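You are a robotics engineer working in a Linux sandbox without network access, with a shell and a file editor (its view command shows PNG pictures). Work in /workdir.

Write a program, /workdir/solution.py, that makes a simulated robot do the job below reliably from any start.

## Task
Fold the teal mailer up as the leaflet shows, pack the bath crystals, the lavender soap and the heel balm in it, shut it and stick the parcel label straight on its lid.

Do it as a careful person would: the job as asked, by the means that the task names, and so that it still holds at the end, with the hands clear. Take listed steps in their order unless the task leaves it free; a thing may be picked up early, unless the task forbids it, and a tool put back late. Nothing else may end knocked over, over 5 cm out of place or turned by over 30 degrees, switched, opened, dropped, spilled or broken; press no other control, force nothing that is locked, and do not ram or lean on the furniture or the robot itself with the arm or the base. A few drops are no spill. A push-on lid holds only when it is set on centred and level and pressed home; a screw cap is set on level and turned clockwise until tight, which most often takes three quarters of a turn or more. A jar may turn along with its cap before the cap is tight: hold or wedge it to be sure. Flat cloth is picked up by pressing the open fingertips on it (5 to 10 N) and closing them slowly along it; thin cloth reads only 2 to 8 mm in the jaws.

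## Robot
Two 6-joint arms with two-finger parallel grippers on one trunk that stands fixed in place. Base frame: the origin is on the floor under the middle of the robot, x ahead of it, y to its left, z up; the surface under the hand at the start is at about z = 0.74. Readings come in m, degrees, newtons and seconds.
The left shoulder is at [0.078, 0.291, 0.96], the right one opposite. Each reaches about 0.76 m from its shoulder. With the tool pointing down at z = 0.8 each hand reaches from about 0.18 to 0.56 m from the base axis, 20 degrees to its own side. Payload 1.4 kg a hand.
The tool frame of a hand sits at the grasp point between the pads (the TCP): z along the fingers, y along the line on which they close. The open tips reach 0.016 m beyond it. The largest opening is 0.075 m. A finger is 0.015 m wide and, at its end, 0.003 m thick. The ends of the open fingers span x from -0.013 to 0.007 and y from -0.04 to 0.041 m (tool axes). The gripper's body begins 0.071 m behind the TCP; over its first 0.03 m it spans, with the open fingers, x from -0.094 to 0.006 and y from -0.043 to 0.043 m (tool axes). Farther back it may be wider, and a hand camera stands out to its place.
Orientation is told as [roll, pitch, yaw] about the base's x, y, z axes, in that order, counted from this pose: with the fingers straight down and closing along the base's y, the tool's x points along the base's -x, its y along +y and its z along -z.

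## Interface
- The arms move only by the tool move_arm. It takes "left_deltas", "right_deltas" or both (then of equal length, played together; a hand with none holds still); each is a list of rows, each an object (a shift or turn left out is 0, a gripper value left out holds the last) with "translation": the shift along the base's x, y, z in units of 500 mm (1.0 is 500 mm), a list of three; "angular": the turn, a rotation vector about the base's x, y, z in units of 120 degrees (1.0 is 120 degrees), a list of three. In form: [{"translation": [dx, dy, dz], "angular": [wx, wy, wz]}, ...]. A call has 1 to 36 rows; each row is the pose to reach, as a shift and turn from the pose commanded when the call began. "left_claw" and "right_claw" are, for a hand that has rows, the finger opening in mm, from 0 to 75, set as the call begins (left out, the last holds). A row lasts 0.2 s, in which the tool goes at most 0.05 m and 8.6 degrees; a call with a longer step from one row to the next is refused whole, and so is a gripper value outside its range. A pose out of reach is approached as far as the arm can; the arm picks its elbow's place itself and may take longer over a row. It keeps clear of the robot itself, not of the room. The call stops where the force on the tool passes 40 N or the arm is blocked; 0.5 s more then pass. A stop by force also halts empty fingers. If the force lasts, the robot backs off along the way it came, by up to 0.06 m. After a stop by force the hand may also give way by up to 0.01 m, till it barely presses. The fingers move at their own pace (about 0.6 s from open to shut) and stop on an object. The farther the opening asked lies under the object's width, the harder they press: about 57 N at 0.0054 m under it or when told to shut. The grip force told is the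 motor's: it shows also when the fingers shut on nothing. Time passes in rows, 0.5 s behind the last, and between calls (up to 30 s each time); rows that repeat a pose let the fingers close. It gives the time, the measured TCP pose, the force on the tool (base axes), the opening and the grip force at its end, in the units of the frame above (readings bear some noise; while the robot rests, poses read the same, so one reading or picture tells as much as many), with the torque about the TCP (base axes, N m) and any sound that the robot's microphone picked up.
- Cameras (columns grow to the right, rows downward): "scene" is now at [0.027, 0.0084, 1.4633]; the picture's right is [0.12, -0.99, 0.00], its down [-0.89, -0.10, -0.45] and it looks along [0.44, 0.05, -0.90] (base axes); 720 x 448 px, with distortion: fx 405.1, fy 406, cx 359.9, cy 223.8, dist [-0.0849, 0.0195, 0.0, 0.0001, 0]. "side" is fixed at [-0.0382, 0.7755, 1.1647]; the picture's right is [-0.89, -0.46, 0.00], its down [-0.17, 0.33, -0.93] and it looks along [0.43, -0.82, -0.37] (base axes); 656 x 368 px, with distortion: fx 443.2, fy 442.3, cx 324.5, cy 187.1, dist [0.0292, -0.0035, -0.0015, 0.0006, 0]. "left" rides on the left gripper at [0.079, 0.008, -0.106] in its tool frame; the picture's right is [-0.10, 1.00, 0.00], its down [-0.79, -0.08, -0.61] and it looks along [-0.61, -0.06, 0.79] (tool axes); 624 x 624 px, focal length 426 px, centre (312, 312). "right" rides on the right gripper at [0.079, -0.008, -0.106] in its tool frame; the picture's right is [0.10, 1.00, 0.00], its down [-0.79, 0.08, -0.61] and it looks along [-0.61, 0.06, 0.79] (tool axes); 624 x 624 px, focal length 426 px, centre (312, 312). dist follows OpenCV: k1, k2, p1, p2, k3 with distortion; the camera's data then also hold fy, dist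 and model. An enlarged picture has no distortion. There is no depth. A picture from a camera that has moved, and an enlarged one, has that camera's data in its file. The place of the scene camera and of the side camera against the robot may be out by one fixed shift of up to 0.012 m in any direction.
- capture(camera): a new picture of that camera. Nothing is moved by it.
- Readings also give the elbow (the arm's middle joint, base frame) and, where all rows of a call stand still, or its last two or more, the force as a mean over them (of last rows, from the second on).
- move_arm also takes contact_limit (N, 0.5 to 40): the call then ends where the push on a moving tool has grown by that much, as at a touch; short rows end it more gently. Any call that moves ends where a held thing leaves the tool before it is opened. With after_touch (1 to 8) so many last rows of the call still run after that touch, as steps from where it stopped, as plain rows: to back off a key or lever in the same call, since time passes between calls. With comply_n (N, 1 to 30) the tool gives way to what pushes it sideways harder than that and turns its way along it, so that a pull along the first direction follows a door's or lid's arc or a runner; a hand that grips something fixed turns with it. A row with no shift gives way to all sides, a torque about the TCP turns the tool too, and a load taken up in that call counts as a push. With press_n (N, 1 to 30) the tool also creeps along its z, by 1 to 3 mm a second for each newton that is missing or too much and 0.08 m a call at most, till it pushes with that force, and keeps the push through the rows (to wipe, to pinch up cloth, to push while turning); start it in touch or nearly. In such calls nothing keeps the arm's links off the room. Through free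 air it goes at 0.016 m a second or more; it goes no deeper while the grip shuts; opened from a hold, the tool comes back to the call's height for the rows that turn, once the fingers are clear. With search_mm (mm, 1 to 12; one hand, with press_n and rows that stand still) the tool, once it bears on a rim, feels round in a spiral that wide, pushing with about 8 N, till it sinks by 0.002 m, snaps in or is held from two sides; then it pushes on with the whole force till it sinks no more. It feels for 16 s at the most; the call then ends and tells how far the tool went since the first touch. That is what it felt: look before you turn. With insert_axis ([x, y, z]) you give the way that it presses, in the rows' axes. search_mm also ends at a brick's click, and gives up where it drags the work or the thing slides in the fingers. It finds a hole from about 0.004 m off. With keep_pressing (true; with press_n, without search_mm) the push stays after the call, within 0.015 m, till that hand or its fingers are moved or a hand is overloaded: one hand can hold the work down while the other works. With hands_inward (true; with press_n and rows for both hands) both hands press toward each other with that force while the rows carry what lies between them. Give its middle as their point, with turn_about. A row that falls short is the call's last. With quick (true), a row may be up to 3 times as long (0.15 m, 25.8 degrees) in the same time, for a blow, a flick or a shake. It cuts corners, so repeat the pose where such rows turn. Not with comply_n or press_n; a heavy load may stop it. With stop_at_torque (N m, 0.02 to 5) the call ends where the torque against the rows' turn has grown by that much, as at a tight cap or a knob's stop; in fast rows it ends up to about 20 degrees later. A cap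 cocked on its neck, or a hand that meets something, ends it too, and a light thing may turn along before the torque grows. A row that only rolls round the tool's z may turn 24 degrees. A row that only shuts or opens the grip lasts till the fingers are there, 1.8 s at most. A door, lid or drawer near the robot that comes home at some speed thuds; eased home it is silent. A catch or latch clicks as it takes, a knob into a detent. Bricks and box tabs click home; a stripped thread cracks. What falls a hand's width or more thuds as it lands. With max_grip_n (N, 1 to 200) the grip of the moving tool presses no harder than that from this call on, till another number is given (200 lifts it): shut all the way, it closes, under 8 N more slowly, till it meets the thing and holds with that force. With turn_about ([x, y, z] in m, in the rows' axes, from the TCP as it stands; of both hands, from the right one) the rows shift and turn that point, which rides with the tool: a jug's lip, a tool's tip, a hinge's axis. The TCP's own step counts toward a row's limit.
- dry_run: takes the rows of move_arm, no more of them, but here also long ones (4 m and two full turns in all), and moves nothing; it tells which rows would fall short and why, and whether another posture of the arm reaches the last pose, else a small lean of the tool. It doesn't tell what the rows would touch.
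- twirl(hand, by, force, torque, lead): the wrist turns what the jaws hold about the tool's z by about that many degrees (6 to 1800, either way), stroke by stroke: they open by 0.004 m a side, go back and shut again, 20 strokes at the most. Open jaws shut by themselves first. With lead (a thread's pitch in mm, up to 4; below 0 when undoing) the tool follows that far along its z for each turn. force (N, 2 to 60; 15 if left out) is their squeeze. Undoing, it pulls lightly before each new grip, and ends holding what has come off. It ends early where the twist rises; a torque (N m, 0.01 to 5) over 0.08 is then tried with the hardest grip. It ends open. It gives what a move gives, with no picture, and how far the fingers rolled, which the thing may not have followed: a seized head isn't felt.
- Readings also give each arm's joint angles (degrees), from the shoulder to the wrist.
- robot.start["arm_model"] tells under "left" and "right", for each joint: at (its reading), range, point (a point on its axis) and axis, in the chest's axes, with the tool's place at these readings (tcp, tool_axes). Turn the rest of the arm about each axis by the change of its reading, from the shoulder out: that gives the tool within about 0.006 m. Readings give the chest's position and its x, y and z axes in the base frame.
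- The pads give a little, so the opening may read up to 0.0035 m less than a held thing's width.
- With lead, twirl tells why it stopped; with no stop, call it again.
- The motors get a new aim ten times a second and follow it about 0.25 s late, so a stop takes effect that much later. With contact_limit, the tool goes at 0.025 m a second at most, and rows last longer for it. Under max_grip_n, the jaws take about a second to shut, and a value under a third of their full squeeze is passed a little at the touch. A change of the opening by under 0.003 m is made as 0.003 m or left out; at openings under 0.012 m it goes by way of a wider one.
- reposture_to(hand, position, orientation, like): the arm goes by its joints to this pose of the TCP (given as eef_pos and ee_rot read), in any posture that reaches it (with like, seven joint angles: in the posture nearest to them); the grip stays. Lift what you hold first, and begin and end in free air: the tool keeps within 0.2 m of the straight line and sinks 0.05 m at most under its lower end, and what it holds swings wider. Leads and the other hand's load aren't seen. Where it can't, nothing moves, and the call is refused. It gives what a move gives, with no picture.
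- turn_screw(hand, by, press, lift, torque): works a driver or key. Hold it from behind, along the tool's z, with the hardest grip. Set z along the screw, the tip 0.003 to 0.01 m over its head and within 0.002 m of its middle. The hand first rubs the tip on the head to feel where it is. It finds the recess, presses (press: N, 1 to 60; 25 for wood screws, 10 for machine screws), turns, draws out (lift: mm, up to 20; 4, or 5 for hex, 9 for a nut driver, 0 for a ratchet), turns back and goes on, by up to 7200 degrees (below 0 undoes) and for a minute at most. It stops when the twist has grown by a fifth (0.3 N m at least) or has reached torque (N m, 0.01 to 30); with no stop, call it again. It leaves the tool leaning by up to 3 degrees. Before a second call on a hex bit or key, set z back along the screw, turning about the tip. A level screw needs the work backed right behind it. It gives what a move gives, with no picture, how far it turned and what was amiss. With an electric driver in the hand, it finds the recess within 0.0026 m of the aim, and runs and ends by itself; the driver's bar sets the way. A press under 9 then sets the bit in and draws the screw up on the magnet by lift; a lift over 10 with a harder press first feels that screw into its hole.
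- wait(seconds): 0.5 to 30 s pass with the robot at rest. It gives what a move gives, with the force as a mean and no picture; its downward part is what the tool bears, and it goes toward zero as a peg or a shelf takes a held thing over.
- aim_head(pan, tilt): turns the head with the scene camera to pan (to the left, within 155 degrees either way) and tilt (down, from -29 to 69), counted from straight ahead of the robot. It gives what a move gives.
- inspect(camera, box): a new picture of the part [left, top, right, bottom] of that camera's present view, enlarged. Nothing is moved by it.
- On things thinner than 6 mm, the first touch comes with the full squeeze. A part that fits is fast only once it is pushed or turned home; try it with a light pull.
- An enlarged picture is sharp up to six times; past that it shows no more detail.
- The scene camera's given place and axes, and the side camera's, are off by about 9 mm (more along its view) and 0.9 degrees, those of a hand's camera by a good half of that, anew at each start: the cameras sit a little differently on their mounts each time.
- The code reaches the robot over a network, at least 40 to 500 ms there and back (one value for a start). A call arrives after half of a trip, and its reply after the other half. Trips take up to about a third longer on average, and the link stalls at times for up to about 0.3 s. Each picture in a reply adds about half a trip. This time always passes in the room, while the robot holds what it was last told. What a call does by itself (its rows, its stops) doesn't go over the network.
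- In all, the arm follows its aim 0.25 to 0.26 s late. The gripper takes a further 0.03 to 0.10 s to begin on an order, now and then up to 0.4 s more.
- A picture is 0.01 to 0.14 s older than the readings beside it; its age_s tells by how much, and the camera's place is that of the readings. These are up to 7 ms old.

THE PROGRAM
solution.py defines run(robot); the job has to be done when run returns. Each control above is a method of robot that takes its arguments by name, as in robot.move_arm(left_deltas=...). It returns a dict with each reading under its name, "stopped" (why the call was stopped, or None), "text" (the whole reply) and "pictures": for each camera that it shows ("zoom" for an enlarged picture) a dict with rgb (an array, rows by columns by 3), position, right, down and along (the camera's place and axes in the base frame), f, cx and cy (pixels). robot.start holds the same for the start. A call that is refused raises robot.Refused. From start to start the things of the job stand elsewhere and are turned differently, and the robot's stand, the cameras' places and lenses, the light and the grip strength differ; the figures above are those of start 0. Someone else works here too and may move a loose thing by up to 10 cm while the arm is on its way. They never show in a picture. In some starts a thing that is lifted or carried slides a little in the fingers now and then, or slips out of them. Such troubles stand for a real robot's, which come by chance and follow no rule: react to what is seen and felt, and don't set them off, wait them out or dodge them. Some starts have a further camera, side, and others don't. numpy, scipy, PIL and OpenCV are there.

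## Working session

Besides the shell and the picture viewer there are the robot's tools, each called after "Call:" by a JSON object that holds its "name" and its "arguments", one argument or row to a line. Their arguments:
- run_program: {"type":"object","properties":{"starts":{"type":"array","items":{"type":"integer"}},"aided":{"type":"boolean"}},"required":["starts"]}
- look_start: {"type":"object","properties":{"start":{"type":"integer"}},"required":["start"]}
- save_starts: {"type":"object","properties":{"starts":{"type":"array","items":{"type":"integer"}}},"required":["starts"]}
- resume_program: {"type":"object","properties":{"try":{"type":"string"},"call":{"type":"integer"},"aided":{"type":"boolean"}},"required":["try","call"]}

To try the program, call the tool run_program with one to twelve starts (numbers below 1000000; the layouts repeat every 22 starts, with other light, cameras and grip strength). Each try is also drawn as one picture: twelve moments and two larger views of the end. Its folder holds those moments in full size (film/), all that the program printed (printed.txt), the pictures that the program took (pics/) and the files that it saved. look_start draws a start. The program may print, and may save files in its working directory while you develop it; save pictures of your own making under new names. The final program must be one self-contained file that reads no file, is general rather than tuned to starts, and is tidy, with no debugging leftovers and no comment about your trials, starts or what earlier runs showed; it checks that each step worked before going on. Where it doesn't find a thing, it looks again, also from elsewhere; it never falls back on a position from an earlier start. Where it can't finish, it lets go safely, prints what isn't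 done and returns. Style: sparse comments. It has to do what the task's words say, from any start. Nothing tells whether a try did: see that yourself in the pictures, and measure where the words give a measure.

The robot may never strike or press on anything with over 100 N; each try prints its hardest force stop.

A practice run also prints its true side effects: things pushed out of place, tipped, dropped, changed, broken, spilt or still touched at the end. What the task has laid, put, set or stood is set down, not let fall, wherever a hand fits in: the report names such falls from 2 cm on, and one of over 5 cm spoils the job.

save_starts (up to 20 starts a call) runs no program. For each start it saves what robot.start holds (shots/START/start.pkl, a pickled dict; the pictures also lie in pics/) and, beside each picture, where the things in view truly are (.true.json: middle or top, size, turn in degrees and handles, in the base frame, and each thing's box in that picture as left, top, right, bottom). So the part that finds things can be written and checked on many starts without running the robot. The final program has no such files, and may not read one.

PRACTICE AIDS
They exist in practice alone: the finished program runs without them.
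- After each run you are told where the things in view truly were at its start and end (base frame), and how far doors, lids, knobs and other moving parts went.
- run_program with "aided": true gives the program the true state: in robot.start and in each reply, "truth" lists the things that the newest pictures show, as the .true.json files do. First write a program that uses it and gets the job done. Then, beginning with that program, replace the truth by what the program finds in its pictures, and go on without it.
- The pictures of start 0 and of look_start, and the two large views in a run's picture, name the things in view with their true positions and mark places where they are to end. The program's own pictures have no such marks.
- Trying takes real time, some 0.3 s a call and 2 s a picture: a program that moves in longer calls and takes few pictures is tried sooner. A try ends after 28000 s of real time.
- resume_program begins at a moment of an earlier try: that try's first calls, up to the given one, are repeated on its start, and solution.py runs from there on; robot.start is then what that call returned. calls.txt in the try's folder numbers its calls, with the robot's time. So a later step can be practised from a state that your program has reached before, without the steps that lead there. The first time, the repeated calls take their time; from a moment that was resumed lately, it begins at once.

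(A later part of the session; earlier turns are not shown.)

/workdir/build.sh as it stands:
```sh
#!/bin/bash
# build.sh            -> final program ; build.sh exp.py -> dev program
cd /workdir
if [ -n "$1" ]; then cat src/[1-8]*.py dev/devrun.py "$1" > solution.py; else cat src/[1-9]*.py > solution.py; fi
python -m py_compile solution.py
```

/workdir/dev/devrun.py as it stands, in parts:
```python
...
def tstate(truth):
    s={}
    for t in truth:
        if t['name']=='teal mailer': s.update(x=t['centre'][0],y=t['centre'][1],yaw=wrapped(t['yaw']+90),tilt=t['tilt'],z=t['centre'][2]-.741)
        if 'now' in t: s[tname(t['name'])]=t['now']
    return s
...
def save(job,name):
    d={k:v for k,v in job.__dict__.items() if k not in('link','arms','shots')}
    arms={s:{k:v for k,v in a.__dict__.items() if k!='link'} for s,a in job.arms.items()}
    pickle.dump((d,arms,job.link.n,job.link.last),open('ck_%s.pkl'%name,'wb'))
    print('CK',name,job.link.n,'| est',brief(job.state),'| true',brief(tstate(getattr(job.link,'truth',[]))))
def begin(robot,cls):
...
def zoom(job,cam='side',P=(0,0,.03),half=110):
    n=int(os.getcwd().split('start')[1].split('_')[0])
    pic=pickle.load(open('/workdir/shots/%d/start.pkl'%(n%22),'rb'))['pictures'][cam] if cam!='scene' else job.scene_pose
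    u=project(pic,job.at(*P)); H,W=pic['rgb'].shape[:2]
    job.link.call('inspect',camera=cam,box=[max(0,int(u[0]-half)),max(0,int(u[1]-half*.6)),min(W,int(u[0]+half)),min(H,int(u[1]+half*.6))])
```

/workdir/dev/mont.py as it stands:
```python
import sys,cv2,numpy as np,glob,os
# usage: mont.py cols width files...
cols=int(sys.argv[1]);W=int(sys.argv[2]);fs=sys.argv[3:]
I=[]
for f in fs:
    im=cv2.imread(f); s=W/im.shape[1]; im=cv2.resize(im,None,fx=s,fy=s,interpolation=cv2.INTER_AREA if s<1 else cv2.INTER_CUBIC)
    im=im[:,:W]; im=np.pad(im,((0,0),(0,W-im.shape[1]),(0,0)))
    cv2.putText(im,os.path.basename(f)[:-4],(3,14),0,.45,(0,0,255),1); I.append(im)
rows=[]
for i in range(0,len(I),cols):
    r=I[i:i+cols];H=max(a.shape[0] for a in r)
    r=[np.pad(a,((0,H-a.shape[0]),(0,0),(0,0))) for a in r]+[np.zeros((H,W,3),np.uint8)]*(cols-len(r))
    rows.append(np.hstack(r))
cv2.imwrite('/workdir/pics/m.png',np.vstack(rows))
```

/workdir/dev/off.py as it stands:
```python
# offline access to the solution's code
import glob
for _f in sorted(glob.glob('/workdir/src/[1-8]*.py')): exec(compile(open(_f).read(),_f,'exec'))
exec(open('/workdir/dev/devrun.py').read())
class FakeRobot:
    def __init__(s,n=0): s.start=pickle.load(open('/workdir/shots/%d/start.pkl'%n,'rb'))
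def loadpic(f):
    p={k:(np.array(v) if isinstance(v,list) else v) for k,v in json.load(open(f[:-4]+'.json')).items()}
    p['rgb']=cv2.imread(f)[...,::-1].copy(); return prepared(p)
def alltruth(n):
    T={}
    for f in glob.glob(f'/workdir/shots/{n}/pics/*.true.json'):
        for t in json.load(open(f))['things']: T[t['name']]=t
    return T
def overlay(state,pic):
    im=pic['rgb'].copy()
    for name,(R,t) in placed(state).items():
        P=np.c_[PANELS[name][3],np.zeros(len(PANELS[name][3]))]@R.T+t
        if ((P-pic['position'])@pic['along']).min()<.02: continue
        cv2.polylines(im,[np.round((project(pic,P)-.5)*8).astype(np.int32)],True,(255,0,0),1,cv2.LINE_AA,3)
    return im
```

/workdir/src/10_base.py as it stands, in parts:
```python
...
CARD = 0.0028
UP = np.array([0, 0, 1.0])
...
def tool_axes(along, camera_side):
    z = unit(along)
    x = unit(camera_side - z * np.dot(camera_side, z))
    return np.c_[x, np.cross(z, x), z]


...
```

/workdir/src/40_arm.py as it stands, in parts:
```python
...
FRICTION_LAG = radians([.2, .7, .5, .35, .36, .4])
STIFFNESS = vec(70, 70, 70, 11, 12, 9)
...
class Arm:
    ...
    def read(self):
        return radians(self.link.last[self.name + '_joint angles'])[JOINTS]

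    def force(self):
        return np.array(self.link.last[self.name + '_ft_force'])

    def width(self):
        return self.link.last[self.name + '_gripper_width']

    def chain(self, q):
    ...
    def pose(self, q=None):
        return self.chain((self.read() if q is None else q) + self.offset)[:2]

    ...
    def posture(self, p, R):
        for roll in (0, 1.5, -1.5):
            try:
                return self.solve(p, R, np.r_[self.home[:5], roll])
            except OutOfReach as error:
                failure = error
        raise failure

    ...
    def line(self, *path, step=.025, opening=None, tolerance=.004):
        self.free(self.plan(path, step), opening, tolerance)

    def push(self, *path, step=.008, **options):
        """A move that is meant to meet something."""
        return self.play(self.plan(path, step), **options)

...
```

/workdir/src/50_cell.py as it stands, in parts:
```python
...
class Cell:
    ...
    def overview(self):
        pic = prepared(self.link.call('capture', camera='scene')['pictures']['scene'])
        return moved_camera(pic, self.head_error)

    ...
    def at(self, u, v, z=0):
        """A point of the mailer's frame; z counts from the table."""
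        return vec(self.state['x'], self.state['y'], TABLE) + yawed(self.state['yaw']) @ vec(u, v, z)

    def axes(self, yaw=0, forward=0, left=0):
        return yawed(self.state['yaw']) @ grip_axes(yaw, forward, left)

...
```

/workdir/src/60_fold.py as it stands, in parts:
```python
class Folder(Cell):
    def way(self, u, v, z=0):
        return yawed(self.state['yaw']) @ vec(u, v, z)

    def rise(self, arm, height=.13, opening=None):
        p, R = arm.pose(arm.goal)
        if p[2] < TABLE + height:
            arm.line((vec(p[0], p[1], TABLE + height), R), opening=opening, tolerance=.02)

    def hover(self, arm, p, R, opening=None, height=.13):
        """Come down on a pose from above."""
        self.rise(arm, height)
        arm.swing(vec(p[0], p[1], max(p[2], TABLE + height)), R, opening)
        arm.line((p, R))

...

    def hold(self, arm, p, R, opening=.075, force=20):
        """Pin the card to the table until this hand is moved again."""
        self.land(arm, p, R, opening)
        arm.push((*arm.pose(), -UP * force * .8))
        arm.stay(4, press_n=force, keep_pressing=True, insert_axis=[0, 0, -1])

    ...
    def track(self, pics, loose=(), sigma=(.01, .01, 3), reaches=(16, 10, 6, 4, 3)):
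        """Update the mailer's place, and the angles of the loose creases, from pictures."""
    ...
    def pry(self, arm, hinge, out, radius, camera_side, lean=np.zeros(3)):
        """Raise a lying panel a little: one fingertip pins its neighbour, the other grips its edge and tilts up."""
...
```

```bash
cd /workdir; cat > dev/t.py <<'EOF'
exec(open('/workdir/dev/off.py').read())
RESUME='033_start0/ck_front.pkl'
class Rb: start={'time_s':5}
job=begin(Rb,Folder); L=job.arms[1]
for p,R in ((job.at(-.082,.07,.047),tool_axes(job.way(sin(radians(25)),0,-cos(radians(25))),job.way(0,1))),(job.at(-.09,.07,0),job.axes(-90)),(job.at(.085,.105,.033),tool_axes(job.way(0,-sin(radians(35)),-cos(radians(35))),job.way(-1,0)))):
    q=L.posture(p,R); J=L.chain(q)[2][:3]
    print(np.degrees(q).round()); print((J/STIFFNESS@J.T*1e3).round(1)); print((J*FRICTION_LAG*1e3).round(1))
EOF
python dev/t.py; grep -n "" runs/033_start0/calls.txt | sed -n 115,120p | cut -c1-300
```

```text
[ 57.  19. 131.  15. 112. -34.]
[[ 4.4 -1.8  2.3]
 [-1.8  7.4 -1.3]
 [ 2.3 -1.3  2.5]]
[[-0.7 -1.1 -2.  -0.8  0.8 -0.3]
 [-0.8  1.7  3.1  1.2  0.7 -0. ]
 [-0.  -3.5 -1.7 -0.2  0.6 -0.1]]
[ 47.  33. 116.  29.  91. -41.]
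[[ 6.6 -2.6  1.2]
 [-2.6  7.1 -0.5]
 [ 1.2 -0.5  1.7]]
[[-0.7 -1.8 -2.6 -1.1  0.8 -0.3]
 [-0.8  1.9  2.8  1.1  0.8 -0. ]
 [-0.  -3.6 -1.3  0.2  0.2 -0. ]]
[ 8. 51. 83. 39. 56. 12.]
[[ 7.2  0.4  1.5]
 [ 0.4  4.4 -1.6]
 [ 1.5 -1.6  4. ]]
[[-0.6 -2.2 -3.  -1.4  0.2  0. ]
 [-1.4  0.3  0.4  0.2  0.9 -0.3]
 [-0.  -5.  -1.8  0.1 -0.7  0.2]]
115:115 266.6 s move_arm
116:116 268.8 s move_arm
117:117 272.8 s move_arm
118:118 276.6 s move_arm
119:119 278.1 s move_arm
120:120 282.1 s move_arm
```

View /workdir/runs/033_start0/film.png

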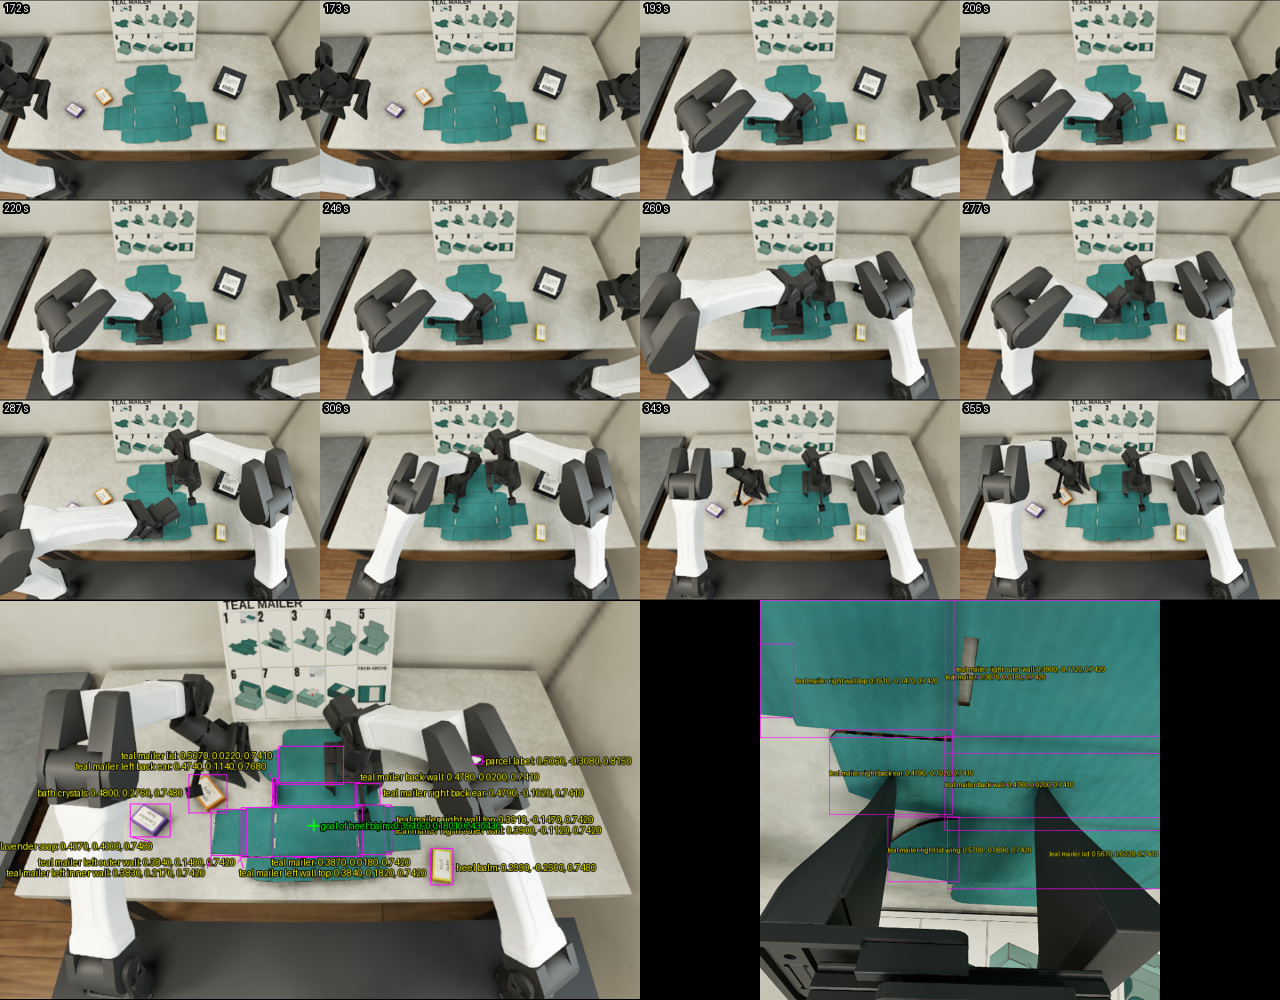

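```bash
cd /workdir; cat > dev/e.py <<'EOF'
RESUME='033_start0/ck_earL.pkl'
def run(robot):
    job=begin(robot,Folder); L,R=job.arms[1],job.arms[-1]
    job.state.update(x=.387,y=.018,yaw=1.)
    def sweep(A,outer,u,angles,r=.036):
        res=[]
        for a in angles:
            p=job.at(u,.095+r*cos(radians(a)),r*sin(radians(a))+.005)-outer
            L.push((p,A),step=.004); 
            res.append((a,tstate(job.link.truth).get('back earL',-1),*((L.pose()[0]-p)*1e3),*L.force()))
        return np.array(res)
    A=tool_axes(job.way(0,-sin(radians(35)),-cos(radians(35))),job.way(-1,0)); outer=A[:,1]*np.sign(A[:,1][1])*.02
    ang=[80,100,120,140,160,140,120,100,80]
    a=sweep(A,outer,.085,ang)
    L.line((job.at(.01,.13,.07),A))
    b=sweep(A,outer,.01,ang)
    print(np.c_[a[:,:2],(a-b)[:,2:]].round(1))
    L.line((job.at(.01,.10,.09),A))
    A=job.axes(0,15); outer=0
    L.line((job.at(.085,.07,.09),A),opening=0)
    ang=[130,100,80,60,40,20,5,-5,20,40,60,80,100]
    a=sweep(A,outer,.085,ang)
    print(a.round(1))
EOF
./build.sh dev/e.py
```

```text
(no output)
```

Call:
{"name": "resume_program", "arguments": {
  "try": "033_start0",
  "call": 151,
  "aided": true
}}

```text
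start 0: the program ran to its end; ended at 415 s after 34 calls; force stops 0; side effects: gift box back is still touched; gift box right back ear is still touched; picture: runs/034_start0/film.png
truly, at the start (base frame, m): teal mailer middle [0.345, 0.034, 0.741], turned -94.0 degrees; bath crystals middle [0.48, 0.276, 0.748], turned -140.0 degrees; teal mailer inside top [0.349, 0.034, 0.743], turned -94.0 degrees; lavender soap middle [0.407, 0.4, 0.748], turned 60.0 degrees; heel balm middle [0.299, -0.25, 0.748], turned -10.0 degrees; parcel label middle [0.506, -0.308, 0.815], turned -117.0 degrees; teal mailer right front ear middle [0.249, -0.081, 0.741], turned to -0.0 degrees (shut 90.0, open 0.0); teal mailer right outer wall middle [0.338, -0.096, 0.741], turned to -0.0 degrees (shut 90.0, open 0.0); teal mailer right wall top middle [0.335, -0.13, 0.741], turned to 0.0 degrees (shut 90.0, open 0.0); teal mailer front wall middle [0.255, 0.04, 0.741], turned to 0.0 degrees (shut 90.0, open 0.0); teal mailer left front ear middle [0.264, 0.161, 0.741], turned to -0.0 degrees (shut 90.0, open 0.0); teal mailer left outer wall middle [0.353, 0.164, 0.741], turned to -0.0 degrees (shut 90.0, open 0.0); teal mailer right inner wall middle [0.333, -0.165, 0.741], turned to 0.0 degrees (shut 90.0, open 0.0); teal mailer left wall top middle [0.356, 0.199, 0.741], turned to 0.0 degrees (shut 90.0, open 0.0); teal mailer left inner wall middle [0.358, 0.233, 0.741], turned to 0.0 degrees (shut 90.0, open 0.0); teal mailer right back ear middle [0.427, -0.092, 0.741], turned to 0.0 degrees (shut 90.0, open 0.0)
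truly, at the end (base frame, m): teal mailer middle [0.387, 0.018, 0.742], turned -89.0 degrees; bath crystals middle [0.48, 0.276, 0.748], turned -140.0 degrees; teal mailer inside top [0.391, 0.018, 0.743], turned -89.0 degrees; lavender soap middle [0.407, 0.4, 0.748], turned 60.0 degrees; heel balm middle [0.299, -0.25, 0.748], turned -10.0 degrees; parcel label middle [0.506, -0.308, 0.815], turned -117.0 degrees; teal mailer right back ear middle [0.479, -0.101, 0.741], turned to -0.0 degrees (shut 90.0, open 0.0); teal mailer left back ear middle [0.474, 0.137, 0.756], turned to 32.9 degrees (shut 90.0, open 0.0); teal mailer back wall middle [0.478, 0.02, 0.741], turned to -0.0 degrees (shut 90.0, open 0.0); teal mailer right lid wing middle [0.57, -0.089, 0.742], turned to 0.4 degrees (shut 90.0, open 0.0); teal mailer right outer wall middle [0.391, -0.112, 0.742], turned to -0.0 degrees (shut 90.0, open 0.0); teal mailer left outer wall middle [0.384, 0.148, 0.742], turned to -0.0 degrees (shut 90.0, open 0.0); teal mailer left lid wing middle [0.565, 0.132, 0.742], turned to 0.1 degrees (shut 90.0, open 0.0); teal mailer right wall top middle [0.391, -0.147, 0.742], turned to 0.2 degrees (shut 90.0, open 0.0); teal mailer lid middle [0.567, 0.022, 0.741], turned to 0.0 degrees (shut 90.0, open 0.0); teal mailer left wall top middle [0.384, 0.182, 0.742], turned to 0.0 degrees (shut 90.0, open 0.0)
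truly, parts that move: teal mailer right front ear turns from 90 (shut) to 0 (open) degrees: -0 at the start, -0 to -0 on the way, 0 at the end; teal mailer right outer wall turns from 90 (shut) to 0 (open) degrees: -0 at the start, -0 to 0.1 on the way, -0 at the end; teal mailer right wall top turns from 90 (shut) to 0 (open) degrees: 0 at the start, 0 to 0.2 on the way, 0.2 at the end; teal mailer front wall turns from 90 (shut) to 0 (open) degrees: 0 at the start, 0 to 27.4 on the way, 8.4 at the end; teal mailer left front ear turns from 90 (shut) to 0 (open) degrees: -0 at the start, -0 to -0 on the way, -0 at the end; teal mailer left outer wall turns from 90 (shut) to 0 (open) degrees: -0 at the start, -0 to -0 on the way, -0 at the end; teal mailer right inner wall turns from 90 (shut) to 0 (open) degrees: 0 at the start, 0 to 0 on the way, 0 at the end; teal mailer left wall top turns from 90 (shut) to 0 (open) degrees: 0 at the start, 0 to 0.1 on the way, 0 at the end
[[ 80.   92.2   0.5  -1.3   0.5   0.3   0.8   0.4]
 [100.   99.2   1.5   0.7  -1.1   1.2   0.7  -0.7]
 [120.  115.   -0.3   0.8  -0.1  -2.3   1.2  -0.3]
 [140.  132.1   0.5   1.1   1.4   1.5  -0.3  -0.1]
 [160.  149.7   1.4   0.4   1.8  -1.3   0.1   0.3]
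 [140.  138.5  -1.9   0.1  -1.2   0.9   0.3  -0.6]
 [120.  122.7  -5.4   0.7  -4.    0.1   0.7   0.9]
 [100.  102.8  -1.9   0.6  -2.4  -0.7   0.2  -0.8]
 [ 80.   92.2  -0.3  -0.   -0.8   1.7   0.1   0.3]]
[[130.   92.2  -0.4   1.    0.4   0.5  -0.1   1.2]
 [100.   91.1  -1.8  -0.3  -2.2   1.3  -1.6  -0.8]
 [ 80.   77.6  -1.    0.5  -2.2   1.2  -1.7   0.4]
 [ 60.   60.3  -1.7  -1.   -1.2   2.5  -0.1  -0.7]
 [ 40.   41.6  -1.9  -0.5  -1.5   1.8  -0.9   0.7]
 [ 20.   27.5  -2.4  -2.2   1.4  -0.6   0.2   0.5]
 [  5.   12.6  -1.9  -0.9   1.5   1.1  -0.3   1. ]
 [ -5.    2.6  -1.8  -0.9   1.6  -0.2   0.    1.9]
 [ 20.   20.5  -1.5  -0.5  -1.    0.2   0.4  -1. ]
 [ 40.   32.9  -1.3   1.2  -2.8  -0.1   0.3  -1.4]
 [ 60.   32.9  -0.9   0.7  -2.2  -0.6  -0.1  -0.7]
 [ 80.   32.9  -0.4   0.1   0.4  -1.3   0.6   0.2]
 [100.   32.9   0.3   0.1   0.5  -2.4   0.7  -0.1]]
```

```bash
cd /workdir
python - <<'EOF'
s=open('src/60_fold.py').read()
i=s.index('    def pry')
s=s[:i]+'''    def pry(self, arm, hinge, out, radius, camera_side, lean=np.zeros(3), top=28):
        """Raise a lying panel a little: one fingertip pins its neighbour, the other grips its edge and tilts up."""
        pivot = hinge - out * (.075 - radius) / 2 + UP * CARD

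        def hand(tilt, opening=.075, force=0, lift=0):
            R = tool_axes(out * sin(radians(tilt)) - UP * cos(radians(tilt)) + lean, camera_side)
            return pivot + UP * lift + R[:, 1] * np.sign(R[:, 1] @ out) * opening / 2, R, -UP * force

        self.hover(arm, *hand(-2, lift=.012)[:2], .075)
        good = 0
        for _ in range(5):
            arm.push(hand(-2), hand(-2, force=12))
            shut = radius + .004
            arm.push(*[hand(tilt, shut, 12) for tilt in (-2, -2, -2, *np.arange(-2, 5, .5), 12, top)], step=.004,
                     opening=radius - .015, max_grip_n=8)
            good += arm.width() > radius - .010
            arm.push(hand(top, .075, 12), hand(top, .075, 12), hand(top - 5), hand(-2, lift=.015), opening=.075, step=.012)
            if good == 2:
                break

    def turn_over(self, arm, hinge, out, radius, camera_side, start=11, tilt=25):
        """Get the outer finger under a raised panel and lay the panel over on its neighbour."""
        opening = .04
        R = tool_axes(-out * sin(radians(tilt)) - UP * cos(radians(tilt)), camera_side)
        outer = R[:, 1] * np.sign(R[:, 1] @ out) * opening / 2

        def finger(r, angle, past=0, force=0):
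            radial = out * cos(radians(angle)) + UP * sin(radians(angle))
            return hinge + radial * r + R[:, 2] * past - outer, R, -UP * force

        self.hover(arm, *finger(radius + .01, 2)[:2], opening, height=.06)
        past = radius * sin(radians(start)) / cos(radians(tilt))
        r = radius - .02
        arm.push(*[finger(radius - .004 - (a - start) * .0001, a, past) for a in np.linspace(start, 45, 5)], step=.004)
        arm.push(*[finger(r, a) for a in range(90 - tilt, 170, 15)], finger(r, 172, force=4))
        arm.push(*[finger(r, a) for a in range(160, 60, -20)], finger(radius + .02, 50), step=.015)
'''
s=s.replace("force=20):","force=14):")
open('src/60_fold.py','w').write(s)
EOF
cat > dev/e.py <<'EOF'
RESUME='026_start0/ck_slid.pkl'
def run(robot):
    job=begin(robot,Folder); L,R=job.arms[1],job.arms[-1]
    job.state.update(x=.384,y=.029,yaw=4.)
    job.hold(R,job.at(.035,-.107,CARD),job.axes(0,10))
    job.verbose=True
    F=lambda:(job.at(-.059,.07),job.way(-1,0),.063,job.way(0,1))
    job.pry(L,*F())
    job.turn_over(L,*F())
    job.rise(L); job.rise(R); zoom(job)
    job.state['front']=90
    job.track([job.overview()],['front'])
    save(job,'front')
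EOF
./build.sh dev/e.py
```

```text
(no output)
```

Call:
{"name": "resume_program", "arguments": {
  "try": "026_start0",
  "call": 81,
  "aided": true
}}

```text
start 0: the program ran to its end; ended at 279 s after 32 calls; force stops 0; side effects: none; picture: runs/035_start0/film.png
truly, at the start (base frame, m): teal mailer middle [0.345, 0.034, 0.741], turned -94.0 degrees; bath crystals middle [0.48, 0.276, 0.748], turned -140.0 degrees; teal mailer inside top [0.349, 0.034, 0.743], turned -94.0 degrees; lavender soap middle [0.407, 0.4, 0.748], turned 60.0 degrees; heel balm middle [0.299, -0.25, 0.748], turned -10.0 degrees; parcel label middle [0.506, -0.308, 0.815], turned -117.0 degrees; teal mailer right front ear middle [0.249, -0.081, 0.741], turned to -0.0 degrees (shut 90.0, open 0.0); teal mailer right outer wall middle [0.338, -0.096, 0.741], turned to -0.0 degrees (shut 90.0, open 0.0); teal mailer right wall top middle [0.335, -0.13, 0.741], turned to 0.0 degrees (shut 90.0, open 0.0); teal mailer front wall middle [0.255, 0.04, 0.741], turned to 0.0 degrees (shut 90.0, open 0.0); teal mailer left front ear middle [0.264, 0.161, 0.741], turned to -0.0 degrees (shut 90.0, open 0.0); teal mailer left outer wall middle [0.353, 0.164, 0.741], turned to -0.0 degrees (shut 90.0, open 0.0); teal mailer right inner wall middle [0.333, -0.165, 0.741], turned to 0.0 degrees (shut 90.0, open 0.0); teal mailer left wall top middle [0.356, 0.199, 0.741], turned to 0.0 degrees (shut 90.0, open 0.0); teal mailer left inner wall middle [0.358, 0.233, 0.741], turned to 0.0 degrees (shut 90.0, open 0.0); teal mailer right back ear middle [0.427, -0.092, 0.741], turned to 0.0 degrees (shut 90.0, open 0.0)
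truly, at the end (base frame, m): teal mailer middle [0.426, 0.035, 0.742], turned -101.0 degrees; bath crystals middle [0.525, 0.302, 0.748], turned -128.0 degrees; teal mailer inside top [0.43, 0.034, 0.743], turned -101.0 degrees; lavender soap middle [0.407, 0.4, 0.748], turned 60.0 degrees; heel balm middle [0.299, -0.25, 0.748], turned -10.0 degrees; parcel label middle [0.506, -0.308, 0.815], turned -117.0 degrees; teal mailer right outer wall middle [0.4, -0.092, 0.742], turned to -0.0 degrees (shut 90.0, open 0.0); teal mailer right wall top middle [0.393, -0.126, 0.742], turned to 0.1 degrees (shut 90.0, open 0.0); teal mailer right back ear middle [0.489, -0.101, 0.742], turned to 1.3 degrees (shut 90.0, open 0.0); teal mailer front wall middle [0.338, 0.053, 0.748], turned to 11.7 degrees (shut 90.0, open 0.0); teal mailer right inner wall middle [0.386, -0.16, 0.742], turned to 0.0 degrees (shut 90.0, open 0.0); teal mailer right front ear middle [0.315, -0.066, 0.748], turned to 0.0 degrees (shut 90.0, open 0.0); teal mailer left front ear middle [0.363, 0.172, 0.748], turned to 0.0 degrees (shut 90.0, open 0.0); teal mailer back wall middle [0.515, 0.017, 0.742], turned to -0.0 degrees (shut 90.0, open 0.0); teal mailer right lid wing middle [0.58, -0.109, 0.742], turned to 1.4 degrees (shut 90.0, open 0.0); teal mailer left outer wall middle [0.452, 0.163, 0.742], turned to 0.0 degrees (shut 90.0, open 0.0)
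truly, parts that move: teal mailer right front ear turns from 90 (shut) to 0 (open) degrees: -0 at the start, -0 to -0 on the way, 0 at the end; teal mailer right outer wall turns from 90 (shut) to 0 (open) degrees: -0 at the start, -0 to 0.1 on the way, -0 at the end; teal mailer right wall top turns from 90 (shut) to 0 (open) degrees: 0 at the start, 0 to 0.1 on the way, 0.1 at the end; teal mailer front wall turns from 90 (shut) to 0 (open) degrees: 0 at the start, 0 to 30.9 on the way, 11.7 at the end; teal mailer left front ear turns from 90 (shut) to 0 (open) degrees: -0 at the start, -0 to -0 on the way, 0 at the end; teal mailer left outer wall turns from 90 (shut) to 0 (open) degrees: -0 at the start, -0 to -0 on the way, 0 at the end; teal mailer right inner wall turns from 90 (shut) to 0 (open) degrees: 0 at the start, 0 to 0 on the way, 0 at the end; teal mailer left wall top turns from 90 (shut) to 0 (open) degrees: 0 at the start, 0 to 0.1 on the way, 0.1 at the end
87 l -90,70,130 at -93,72,125 F-0,1,0 w75.0  (384,29,4.0) 
88 l -90,70,13 at -91,68,11 F1,0,1 w75.0  (384,29,4.0) 
89 l -91,70,2 at -94,70,-1 F0,-1,14 w75.0  (384,29,4.0) 
90 l -83,70,19 at -80,70,12 F-2,1,10 w46.6  (384,29,4.0) 
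91 l -90,70,16 at -90,69,15 F1,-1,1 w74.6  (384,29,4.0) 
92 l -91,70,2 at -92,70,-1 F-2,-0,15 w74.6  (384,29,4.0) 
93 l -83,70,19 at -79,71,12 F-1,1,12 w47.3  (384,30,4.0) front=4
94 l -90,70,16 at -90,70,15 F2,-1,-1 w75.0  (384,30,4.0) front=4
95 l -91,70,2 at -91,70,-1 F2,-1,15 w74.8  (384,30,4.0) front=4
96 l -83,70,19 at -77,71,12 F-2,1,11 w46.9  (384,30,4.0) front=5
97 l -90,70,16 at -90,69,15 F1,-1,0 w74.8  (384,30,4.0) front=5
98 l -91,70,2 at -93,70,-1 F1,-1,14 w74.8  (384,30,4.0) front=5
99 l -83,70,19 at -83,71,12 F-2,0,6 w47.5  (385,30,3.0) front=6
100 l -90,70,16 at -90,69,16 F1,-1,-1 w75.0  (385,30,3.0) front=6
101 l -91,70,2 at -93,71,-1 F1,-2,16 w75.0  (385,30,3.0) front=6
102 l -83,70,19 at -87,73,15 F-4,2,12 w59.4  (386,30,3.0) front=31
103 l -90,70,16 at -90,70,16 F1,-1,-1 w75.0  (386,30,3.0) front=9
104 l -90,70,60 at -90,69,61 F-0,-0,-1 w75.0  (386,30,3.0) front=9
105 l -114,70,60 at -114,71,59 F0,-2,-0 w54.3  (386,30,3.0) front=9
106 l -114,70,11 at -115,72,9 F-3,-0,6 w38.9  (386,30,3.0) front=9
107 l -75,70,36 at -88,72,27 F-3,0,-3 w39.4  (390,32,2.0) front=25
108 l 2,70,14 at -37,99,6 F-8,3,12 w39.6  (428,36,-11.0) front=7
109 l -94,70,72 at -93,69,73 F0,-2,0 w39.2  (428,36,-11.0) front=12
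110 l -94,70,130 at -95,68,130 F-1,-0,-0 w39.2  (428,36,-11.0) front=12
111 r 32,-107,130 at 32,-110,119 F-3,-0,-1 w75.0  (426,35,-11.0) front=12
track (378,29,7.0) front=91 0.137
CK front 113 | est (378,29,7.0) front=91 | true (426,35,-11.0) front=12
```

```bash
cd /workdir; cat > dev/e.py <<'EOF'
RESUME='026_start0/ck_slid.pkl'
def run(robot):
    job=begin(robot,Folder); L,R=job.arms[1],job.arms[-1]
    job.state.update(x=.384,y=.029,yaw=4.)
    job.verbose=True
    arm=L; hinge,out,radius,cam=job.at(-.059,.05),job.way(-1,0),.063,job.way(0,1)
    pivot = hinge - out * (.075 - radius) / 2 + UP * CARD
    def hand(tilt, opening=.075, force=0, lift=0):
        R = tool_axes(out * sin(radians(tilt)) - UP * cos(radians(tilt)), cam)
        return pivot + UP * lift + R[:, 1] * np.sign(R[:, 1] @ out) * opening / 2, R, -UP * force
    job.hover(arm, *hand(-2, lift=.012)[:2], .075)
    for k in range(2):
        arm.push(hand(-2), hand(-1, force=22))
        arm.push(*[hand(-1,.066,22)]*6,opening=.045,max_grip_n=18); print('grip',job.link.last['left_grasp_force'])
        for t in (4,12,22,22,32,45):
            arm.push(hand(t,.062,22),step=.004)
        print('grip',job.link.last['left_grasp_force'])
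        arm.push(hand(45, .075, 12), hand(45, .075, 12), hand(40), hand(20, lift=.015), hand(-2, lift=.04), opening=.075, step=.012)
        arm.line(hand(-2,lift=.012)[:2])
EOF
./build.sh dev/e.py
```

```text
(no output)
```

Call:
{"name": "resume_program", "arguments": {
  "try": "026_start0",
  "call": 81,
  "aided": true
}}

```text
start 0: the program crashed; ended at 193 s after 9 calls; force stops 0; side effects: gift box front is still touched; picture: runs/036_start0/film.png
truly, at the start (base frame, m): teal mailer middle [0.345, 0.034, 0.741], turned -94.0 degrees; bath crystals middle [0.48, 0.276, 0.748], turned -140.0 degrees; teal mailer inside top [0.349, 0.034, 0.743], turned -94.0 degrees; lavender soap middle [0.407, 0.4, 0.748], turned 60.0 degrees; heel balm middle [0.299, -0.25, 0.748], turned -10.0 degrees; parcel label middle [0.506, -0.308, 0.815], turned -117.0 degrees; teal mailer right front ear middle [0.249, -0.081, 0.741], turned to -0.0 degrees (shut 90.0, open 0.0); teal mailer right outer wall middle [0.338, -0.096, 0.741], turned to -0.0 degrees (shut 90.0, open 0.0); teal mailer right wall top middle [0.335, -0.13, 0.741], turned to 0.0 degrees (shut 90.0, open 0.0); teal mailer front wall middle [0.255, 0.04, 0.741], turned to 0.0 degrees (shut 90.0, open 0.0); teal mailer left front ear middle [0.264, 0.161, 0.741], turned to -0.0 degrees (shut 90.0, open 0.0); teal mailer left outer wall middle [0.353, 0.164, 0.741], turned to -0.0 degrees (shut 90.0, open 0.0); teal mailer right inner wall middle [0.333, -0.165, 0.741], turned to 0.0 degrees (shut 90.0, open 0.0); teal mailer left wall top middle [0.356, 0.199, 0.741], turned to 0.0 degrees (shut 90.0, open 0.0); teal mailer left inner wall middle [0.358, 0.233, 0.741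], turned to 0.0 degrees (shut 90.0, open 0.0); teal mailer right back ear middle [0.427, -0.092, 0.741], turned to 0.0 degrees (shut 90.0, open 0.0)
truly, at the end (base frame, m): teal mailer middle [0.384, 0.029, 0.741], turned -86.0 degrees; bath crystals middle [0.48, 0.276, 0.748], turned -140.0 degrees; teal mailer inside top [0.388, 0.03, 0.743], turned -86.0 degrees; lavender soap middle [0.407, 0.4, 0.748], turned 60.0 degrees; heel balm middle [0.299, -0.25, 0.748], turned -10.0 degrees; parcel label middle [0.506, -0.308, 0.815], turned -117.0 degrees; teal mailer front wall middle [0.3, 0.024, 0.759], turned to 34.4 degrees (shut 90.0, open 0.0); teal mailer left front ear middle [0.292, 0.144, 0.759], turned to 0.0 degrees (shut 90.0, open 0.0); teal mailer left outer wall middle [0.375, 0.159, 0.742], turned to 0.0 degrees (shut 90.0, open 0.0); teal mailer left wall top middle [0.373, 0.194, 0.742], turned to 0.1 degrees (shut 90.0, open 0.0); teal mailer left inner wall middle [0.37, 0.228, 0.742], turned to -0.0 degrees (shut 90.0, open 0.0); teal mailer right front ear middle [0.309, -0.097, 0.759], turned to 0.0 degrees (shut 90.0, open 0.0); teal mailer back wall middle [0.475, 0.036, 0.742], turned to -0.0 degrees (shut 90.0, open 0.0); teal mailer left back ear middle [0.465, 0.156, 0.742], turned to 0.0 degrees (shut 90.0, open 0.0); teal mailer right outer wall middle [0.393, -0.1, 0.742], turned to 0.0 degrees (shut 90.0, open 0.0); teal mailer right wall top middle [0.396, -0.135, 0.742], turned to 0.0 degrees (shut 90.0, open 0.0)
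truly, parts that move: teal mailer right front ear turns from 90 (shut) to 0 (open) degrees: -0 at the start, -0 to -0 on the way, 0 at the end; teal mailer right outer wall turns from 90 (shut) to 0 (open) degrees: -0 at the start, -0 to -0 on the way, 0 at the end; teal mailer right wall top turns from 90 (shut) to 0 (open) degrees: 0 at the start, 0 to 0 on the way, 0 at the end; teal mailer front wall turns from 90 (shut) to 0 (open) degrees: 0 at the start, 0 to 34.4 on the way, 34.4 at the end; teal mailer left front ear turns from 90 (shut) to 0 (open) degrees: -0 at the start, -0 to -0 on the way, 0 at the end; teal mailer left outer wall turns from 90 (shut) to 0 (open) degrees: -0 at the start, -0 to -0 on the way, 0 at the end; teal mailer right inner wall turns from 90 (shut) to 0 (open) degrees: 0 at the start, 0 to 0 on the way, 0 at the end; teal mailer left wall top turns from 90 (shut) to 0 (open) degrees: 0 at the start, 0 to 0.1 on the way, 0.1 at the end
82 l -90,50,130 at -89,51,130 F-1,3,0 w75.0  (384,29,4.0) 
83 l -90,50,13 at -91,49,15 F0,1,1 w75.0  (384,29,4.0) 
84 l -90,50,2 at -93,52,-1 F-4,-1,24 w74.8  (384,29,4.0) 
85 l -86,50,2 at -91,52,-1 F-5,-0,25 w69.7  (384,29,4.0) 
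grip 15.2
86 l -84,50,5 at -91,53,1 F-5,0,24 w69.5  (384,29,4.0) front=6
87 l -83,50,9 at -89,52,7 F-5,1,24 w69.1  (384,29,4.0) front=16
88 l -82,50,14 at -90,52,12 F-3,2,23 w61.4  (384,29,4.0) front=26
89 l -82,50,14 at -90,53,12 F-2,0,23 w59.2  (384,29,4.0) front=25
90 l -79,50,19 at -87,53,16 F-5,1,23 w59.2  (384,29,4.0) front=34
Traceback (most recent call last):
  File "solution.py", line 730, in run
    arm.push(hand(t,.062,22),step=.004)
    ~~~~~~~~^^^^^^^^^^^^^^^^^^^^^^^^^^^
  File "solution.py", line 438, in push
    return self.play(self.plan(path, step), **options)
                     ~~~~~~~~~^^^^^^^^^^^^
  File "solution.py", line 385, in plan
    q = self.solve(p0 + (p - p0) * k, turn(w * k) @ R0, q)
  File "solution.py", line 367, in solve
    raise OutOfReach(f'the {self.name} hand cannot reach {np.round(p, 3)}')
<run_path>.OutOfReach: the left hand cannot reach [0.305 0.074 0.764]
```

```bash
cd /workdir
python - <<'EOF'
s=open('src/60_fold.py').read()
i=s.index('    def pry'); j=s.index('    def turn_over')
s=s[:i]+'''    def pry(self, arm, hinge, out, radius, camera_side, lean=np.zeros(3), top=30, strokes=2):
        """Raise a lying panel a little: one fingertip pins its neighbour, the other grips its edge and tilts up."""
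        pivot = hinge - out * (.075 - radius) / 2 + UP * CARD

        def hand(tilt, opening=.075, force=0, lift=0, shift=0):
            R = tool_axes(out * sin(radians(tilt)) - UP * cos(radians(tilt)) + lean, camera_side)
            return pivot + UP * lift + out * shift + R[:, 1] * np.sign(R[:, 1] @ out) * opening / 2, R, -UP * force

        self.hover(arm, *hand(-2, lift=.012)[:2], .075)
        slip = (.075 - radius) / 2
        for _ in range(strokes + 3):
            arm.push(hand(-2), hand(-1, force=20))
            arm.push(*[hand(tilt, radius + .004, 20) for tilt in (-1, -1, -1, -1, 0, 1, 2, 3, 4, 12)], hand(top, radius, 20, shift=slip),
                     step=.004, opening=radius - .02, max_grip_n=17)
            strokes -= arm.width() > radius - .012
            arm.push(hand(top, .075, 12, shift=slip), hand(top - 5, shift=slip), hand(-2, lift=.03), opening=.075, step=.012)
            if strokes == 0:
                break

'''+s[j:]
open('src/60_fold.py','w').write(s)
EOF
cat > dev/e.py <<'EOF'
RESUME='026_start0/ck_slid.pkl'
def run(robot):
    job=begin(robot,Folder); L,R=job.arms[1],job.arms[-1]
    job.state.update(x=.384,y=.029,yaw=4.)
    job.hold(R,job.at(.027,-.1,CARD),job.axes(0,8,3),force=28)
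    job.verbose=True
    arm=L; hinge,out,radius,cam=job.at(-.059,.06),job.way(-1,0),.063,job.way(0,1)
    job.pry(L,hinge,out,radius,cam)
    save(job,'pried')
    opening = .04; tilt=27; start=16
    A = tool_axes(-out * sin(radians(tilt)) - UP * cos(radians(tilt))-cam*.25, cam)
    outer = A[:, 1] * np.sign(A[:, 1] @ out) * opening / 2
    def finger(r, angle, past=0, onward=0, inward=0):
        radial = out * cos(radians(angle)) + UP * sin(radians(angle))
        tangent = UP * cos(radians(angle)) - out * sin(radians(angle))
        return hinge + radial * r + A[:,2] * past - outer, A, tangent*onward-radial*inward
    job.hover(arm, *finger(radius + .012, 4)[:2], opening, height=.06)
    past = (radius * sin(radians(start))-.003) / cos(radians(tilt))
    arm.push(finger(radius-.002,start,past),step=.004)
    for a in (25,35,45): arm.push(finger(radius-.003,a,past,2.5,1.5),step=.004)
    r=.043
    for a in (63,80,100,120,140,160): arm.push(finger(r,a,0,2.5))
    arm.push(finger(r,170,0,6))
    for a in (160,140,120,100,80,100,120,140,160): arm.push(finger(r,a))
    arm.push(*[finger(r, a) for a in range(160, 60, -20)], finger(radius + .02, 50), step=.015)
    job.verbose=False; job.rise(L); job.rise(R); zoom(job)
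    job.state['front']=90
    job.track([job.overview()],['front'])
    save(job,'front')
EOF
./build.sh dev/e.py
```

```text
(no output)
```

Call:
{"name": "resume_program", "arguments": {
  "try": "026_start0",
  "call": 81,
  "aided": true
}}

```text
start 0: the program crashed; ended at 248 s after 26 calls; force stops 4, the hardest at 46 N; side effects: gift box front is still touched; picture: runs/037_start0/film.png
truly, at the start (base frame, m): teal mailer middle [0.345, 0.034, 0.741], turned -94.0 degrees; bath crystals middle [0.48, 0.276, 0.748], turned -140.0 degrees; teal mailer inside top [0.349, 0.034, 0.743], turned -94.0 degrees; lavender soap middle [0.407, 0.4, 0.748], turned 60.0 degrees; heel balm middle [0.299, -0.25, 0.748], turned -10.0 degrees; parcel label middle [0.506, -0.308, 0.815], turned -117.0 degrees; teal mailer right front ear middle [0.249, -0.081, 0.741], turned to -0.0 degrees (shut 90.0, open 0.0); teal mailer right outer wall middle [0.338, -0.096, 0.741], turned to -0.0 degrees (shut 90.0, open 0.0); teal mailer right wall top middle [0.335, -0.13, 0.741], turned to 0.0 degrees (shut 90.0, open 0.0); teal mailer front wall middle [0.255, 0.04, 0.741], turned to 0.0 degrees (shut 90.0, open 0.0); teal mailer left front ear middle [0.264, 0.161, 0.741], turned to -0.0 degrees (shut 90.0, open 0.0); teal mailer left outer wall middle [0.353, 0.164, 0.741], turned to -0.0 degrees (shut 90.0, open 0.0); teal mailer right inner wall middle [0.333, -0.165, 0.741], turned to 0.0 degrees (shut 90.0, open 0.0); teal mailer left wall top middle [0.356, 0.199, 0.741], turned to 0.0 degrees (shut 90.0, open 0.0); teal mailer left inner wall middle [0.358, 0.233, 0.741], turned to 0.0 degrees (shut 90.0, open 0.0); teal mailer right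 back ear middle [0.427, -0.092, 0.741], turned to 0.0 degrees (shut 90.0, open 0.0)
truly, at the end (base frame, m): teal mailer middle [0.422, -0.002, 0.742], turned -86.0 degrees; bath crystals middle [0.48, 0.276, 0.748], turned -140.0 degrees; teal mailer inside top [0.426, -0.002, 0.743], turned -86.0 degrees; lavender soap middle [0.407, 0.4, 0.748], turned 60.0 degrees; heel balm middle [0.299, -0.25, 0.748], turned -10.0 degrees; parcel label middle [0.506, -0.308, 0.815], turned -117.0 degrees; teal mailer left front ear middle [0.325, 0.113, 0.744], turned to 0.1 degrees (shut 90.0, open 0.0); teal mailer right outer wall middle [0.43, -0.132, 0.742], turned to 0.0 degrees (shut 90.0, open 0.0); teal mailer front wall middle [0.332, -0.008, 0.744], turned to 5.0 degrees (shut 90.0, open 0.0); teal mailer right wall top middle [0.432, -0.167, 0.742], turned to 0.3 degrees (shut 90.0, open 0.0); teal mailer right front ear middle [0.34, -0.129, 0.744], turned to 0.0 degrees (shut 90.0, open 0.0); teal mailer right back ear middle [0.518, -0.118, 0.742], turned to 0.0 degrees (shut 90.0, open 0.0); teal mailer back wall middle [0.512, 0.003, 0.742], turned to -0.5 degrees (shut 90.0, open 0.0); teal mailer left outer wall middle [0.413, 0.127, 0.742], turned to 0.1 degrees (shut 90.0, open 0.0); teal mailer right inner wall middle [0.434, -0.201, 0.742], turned to 0.0 degrees (shut 90.0, open 0.0); teal mailer left wall top middle [0.411, 0.162, 0.742], turned to 0.1 degrees (shut 90.0, open 0.0)
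truly, parts that move: teal mailer right front ear turns from 90 (shut) to 0 (open) degrees: -0 at the start, -0 to -0 on the way, 0 at the end; teal mailer right outer wall turns from 90 (shut) to 0 (open) degrees: -0 at the start, -0 to -0 on the way, 0 at the end; teal mailer right wall top turns from 90 (shut) to 0 (open) degrees: 0 at the start, 0 to 0.4 on the way, 0.3 at the end; teal mailer front wall turns from 90 (shut) to 0 (open) degrees: 0 at the start, 0 to 29.5 on the way, 5 at the end; teal mailer left front ear turns from 90 (shut) to 0 (open) degrees: -0 at the start, -0 to 0.1 on the way, 0.1 at the end; teal mailer left outer wall turns from 90 (shut) to 0 (open) degrees: -0 at the start, -0 to 0.1 on the way, 0.1 at the end; teal mailer right inner wall turns from 90 (shut) to 0 (open) degrees: 0 at the start, 0 to 0 on the way, 0 at the end; teal mailer left wall top turns from 90 (shut) to 0 (open) degrees: 0 at the start, 0 to 0.1 on the way, 0.1 at the end
t the other arm; short by 0.004 m and 1.0 degrees) stops so far: 4, the hardest at 46 N
104 l -90,60,31 at -113,79,14 F-5,1,26 w73.5  (400,15,4.0)  left hand out of reach, approached as far as the arm can: row 1 (row 1: the arm would meet the other arm; short by 0.005 m and 2.0 degrees) stops so far: 4, the hardest at 46 N
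CK pried 104 | est (384,29,4.0)  | true (400,15,4.0) 
105 l -113,79,60 at -100,68,16 F-1,1,3 w74.6  (409,8,4.0)  stops so far: 4, the hardest at 46 N
106 l -113,79,60 at -85,56,15 F1,-0,0 w74.8  (422,-2,4.0) front=4 left hand out of reach, approached as far as the arm can: row 1 (row 1: the arm would meet the other arm; short by 0.034 m and 4.0 degrees) stops so far: 4, the hardest at 46 N
Traceback (most recent call last):
  File "solution.py", line 730, in run
    job.hover(arm, *finger(radius + .012, 4)[:2], opening, height=.06)
    ~~~~~~~~~^^^^^^^^^^^^^^^^^^^^^^^^^^^^^^^^^^^^^^^^^^^^^^^^^^^^^^^^^
  File "solution.py", line 576, in hover
    self.rise(arm, height)
    ~~~~~~~~~^^^^^^^^^^^^^
  File "solution.py", line 572, in rise
    arm.line((vec(p[0], p[1], TABLE + height), R), opening=opening, tolerance=.02)
    ~~~~~~~~^^^^^^^^^^^^^^^^^^^^^^^^^^^^^^^^^^^^^^^^^^^^^^^^^^^^^^^^^^^^^^^^^^^^^^
  File "solution.py", line 434, in line
    self.free(self.plan(path, step), opening, tolerance)
    ~~~~~~~~~^^^^^^^^^^^^^^^^^^^^^^^^^^^^^^^^^^^^^^^^^^^
  File "solution.py", line 431, in free
    self.settle(before, tolerance)
    ~~~~~~~~~~~^^^^^^^^^^^^^^^^^^^
  File "solution.py", line 424, in settle
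    self.play([(goal, NO_LOAD)])
    ~~~~~~~~~^^^^^^^^^^^^^^^^^^^
  File "solution.py", line 407, in play
    return self.link.play({self: plan}, **options)
           ~~~~~~~~~~~~~~^^^^^^^^^^^^^^^^^^^^^^^^^
  File "solution.py", line 309, in play
    reply = self.call('move_arm', **rows, **options)
  File "solution.py", line 678, in _logged
    r=_call(self,name,**args); self.n=getattr(self,'n',0)+1
  File "solution.py", line 300, in call
    reply = getattr(self.robot, name)(**args)
Refused: row 1 steps farther than a row can; nothing moved
```

```bash
cd /workdir; cut -c1-250 runs/037_start0/printed.txt | head -14; python dev/mont.py 3 520 runs/037_start0/film/0[4-9]*.png; ls runs/037_start0/film
```

```text
87 l -90,60,130 at -91,60,127 F-1,1,-0 w75.0  (384,29,4.0) 
88 l -90,60,13 at -93,59,11 F0,1,1 w75.0  (384,29,4.0) 
89 l -90,60,13 at -91,62,10 F0,-1,-0 w75.0  (384,29,4.0) 
90 l -90,60,2 at -91,61,-1 F-4,0,21 w74.8  (384,29,4.0) 
91 l -86,60,19 at -88,61,14 F-3,1,21 w59.2  (385,29,4.0) front=30 left hand out of reach, approached as far as the arm can: row 22 (row 22: the arm would meet the other arm; short by 0.004 m and 1.0 degrees)
92 l -90,60,31 at -92,61,17 F-2,-0,26 w73.3  (385,29,4.0) front=8 left hand out of reach, approached as far as the arm can: row 8 (row 8: the arm would meet the other arm; short by 0.005 m and 1.0 degrees)
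93 l -90,60,2 at -106,79,10 F-1,3,5 w74.6 stopped in row 6 (left hand):  (385,29,4.0) front=7 stops so far: 1, the hardest at 46 N
94 l -86,60,19 at -90,74,7 F-3,3,23 w41.4  (384,29,4.0)  left hand out of reach, approached as far as the arm can: row 30 (row 30: the arm would meet the other arm; short by 0.005 m and 2.0 degrees) stops so far: 1, the hardest at 46 N
95 l -90,60,31 at -104,74,14 F-4,1,26 w73.9  (384,29,4.0)  left hand out of reach, approached as far as the arm can: row 1 (row 1: the arm would meet the other arm; short by 0.004 m and 2.0 degrees) stops so far: 1, the hardest at 46 N
96 l -90,60,2 at -98,76,1 F1,-1,2 w75.0 stopped in row 7 (left hand):  (391,27,2.0) front=2 stops so far: 2, the hardest at 46 N
97 l -86,60,19 at -99,79,10 F-1,3,18 w44.0  (389,26,3.0)  left hand out of reach, approached as far as the arm can: row 30 (row 30: the arm would meet the other arm; short by 0.004 m and 1.0 degrees) stops so far: 2, the hardest at 46 N
98 l -90,60,31 at -111,79,17 F-2,0,21 w73.9  (389,26,3.0)  left hand out of reach, approached as far as the arm can: row 1 (row 1: the arm would meet the other arm; short by 0.005 m and 1.0 degrees) stops so far: 2, the hardest at 46 N
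99 l -90,60,2 at -116,87,7 F-1,-0,3 w74.8 stopped in row 9 (left hand):  (390,26,3.0) front=4 stops so far: 3, the hardest at 46 N
100 l -86,60,19 at -100,80,8 F-3,2,21 w42.7  (390,23,4.0)  left hand out of reach, approached as far as the arm can: row 30 (row 30: the arm would meet the other arm; short by 0.004 m and 1.0 degrees) stops so far: 3, the hardest at 46 N
00_172s.png
01_173s.png
02_173s.png
03_184s.png
04_196s.png
05_196s.png
06_213s.png
07_213s.png
08_224s.png
09_237s.png
10_237s.png
11_248s.png
```

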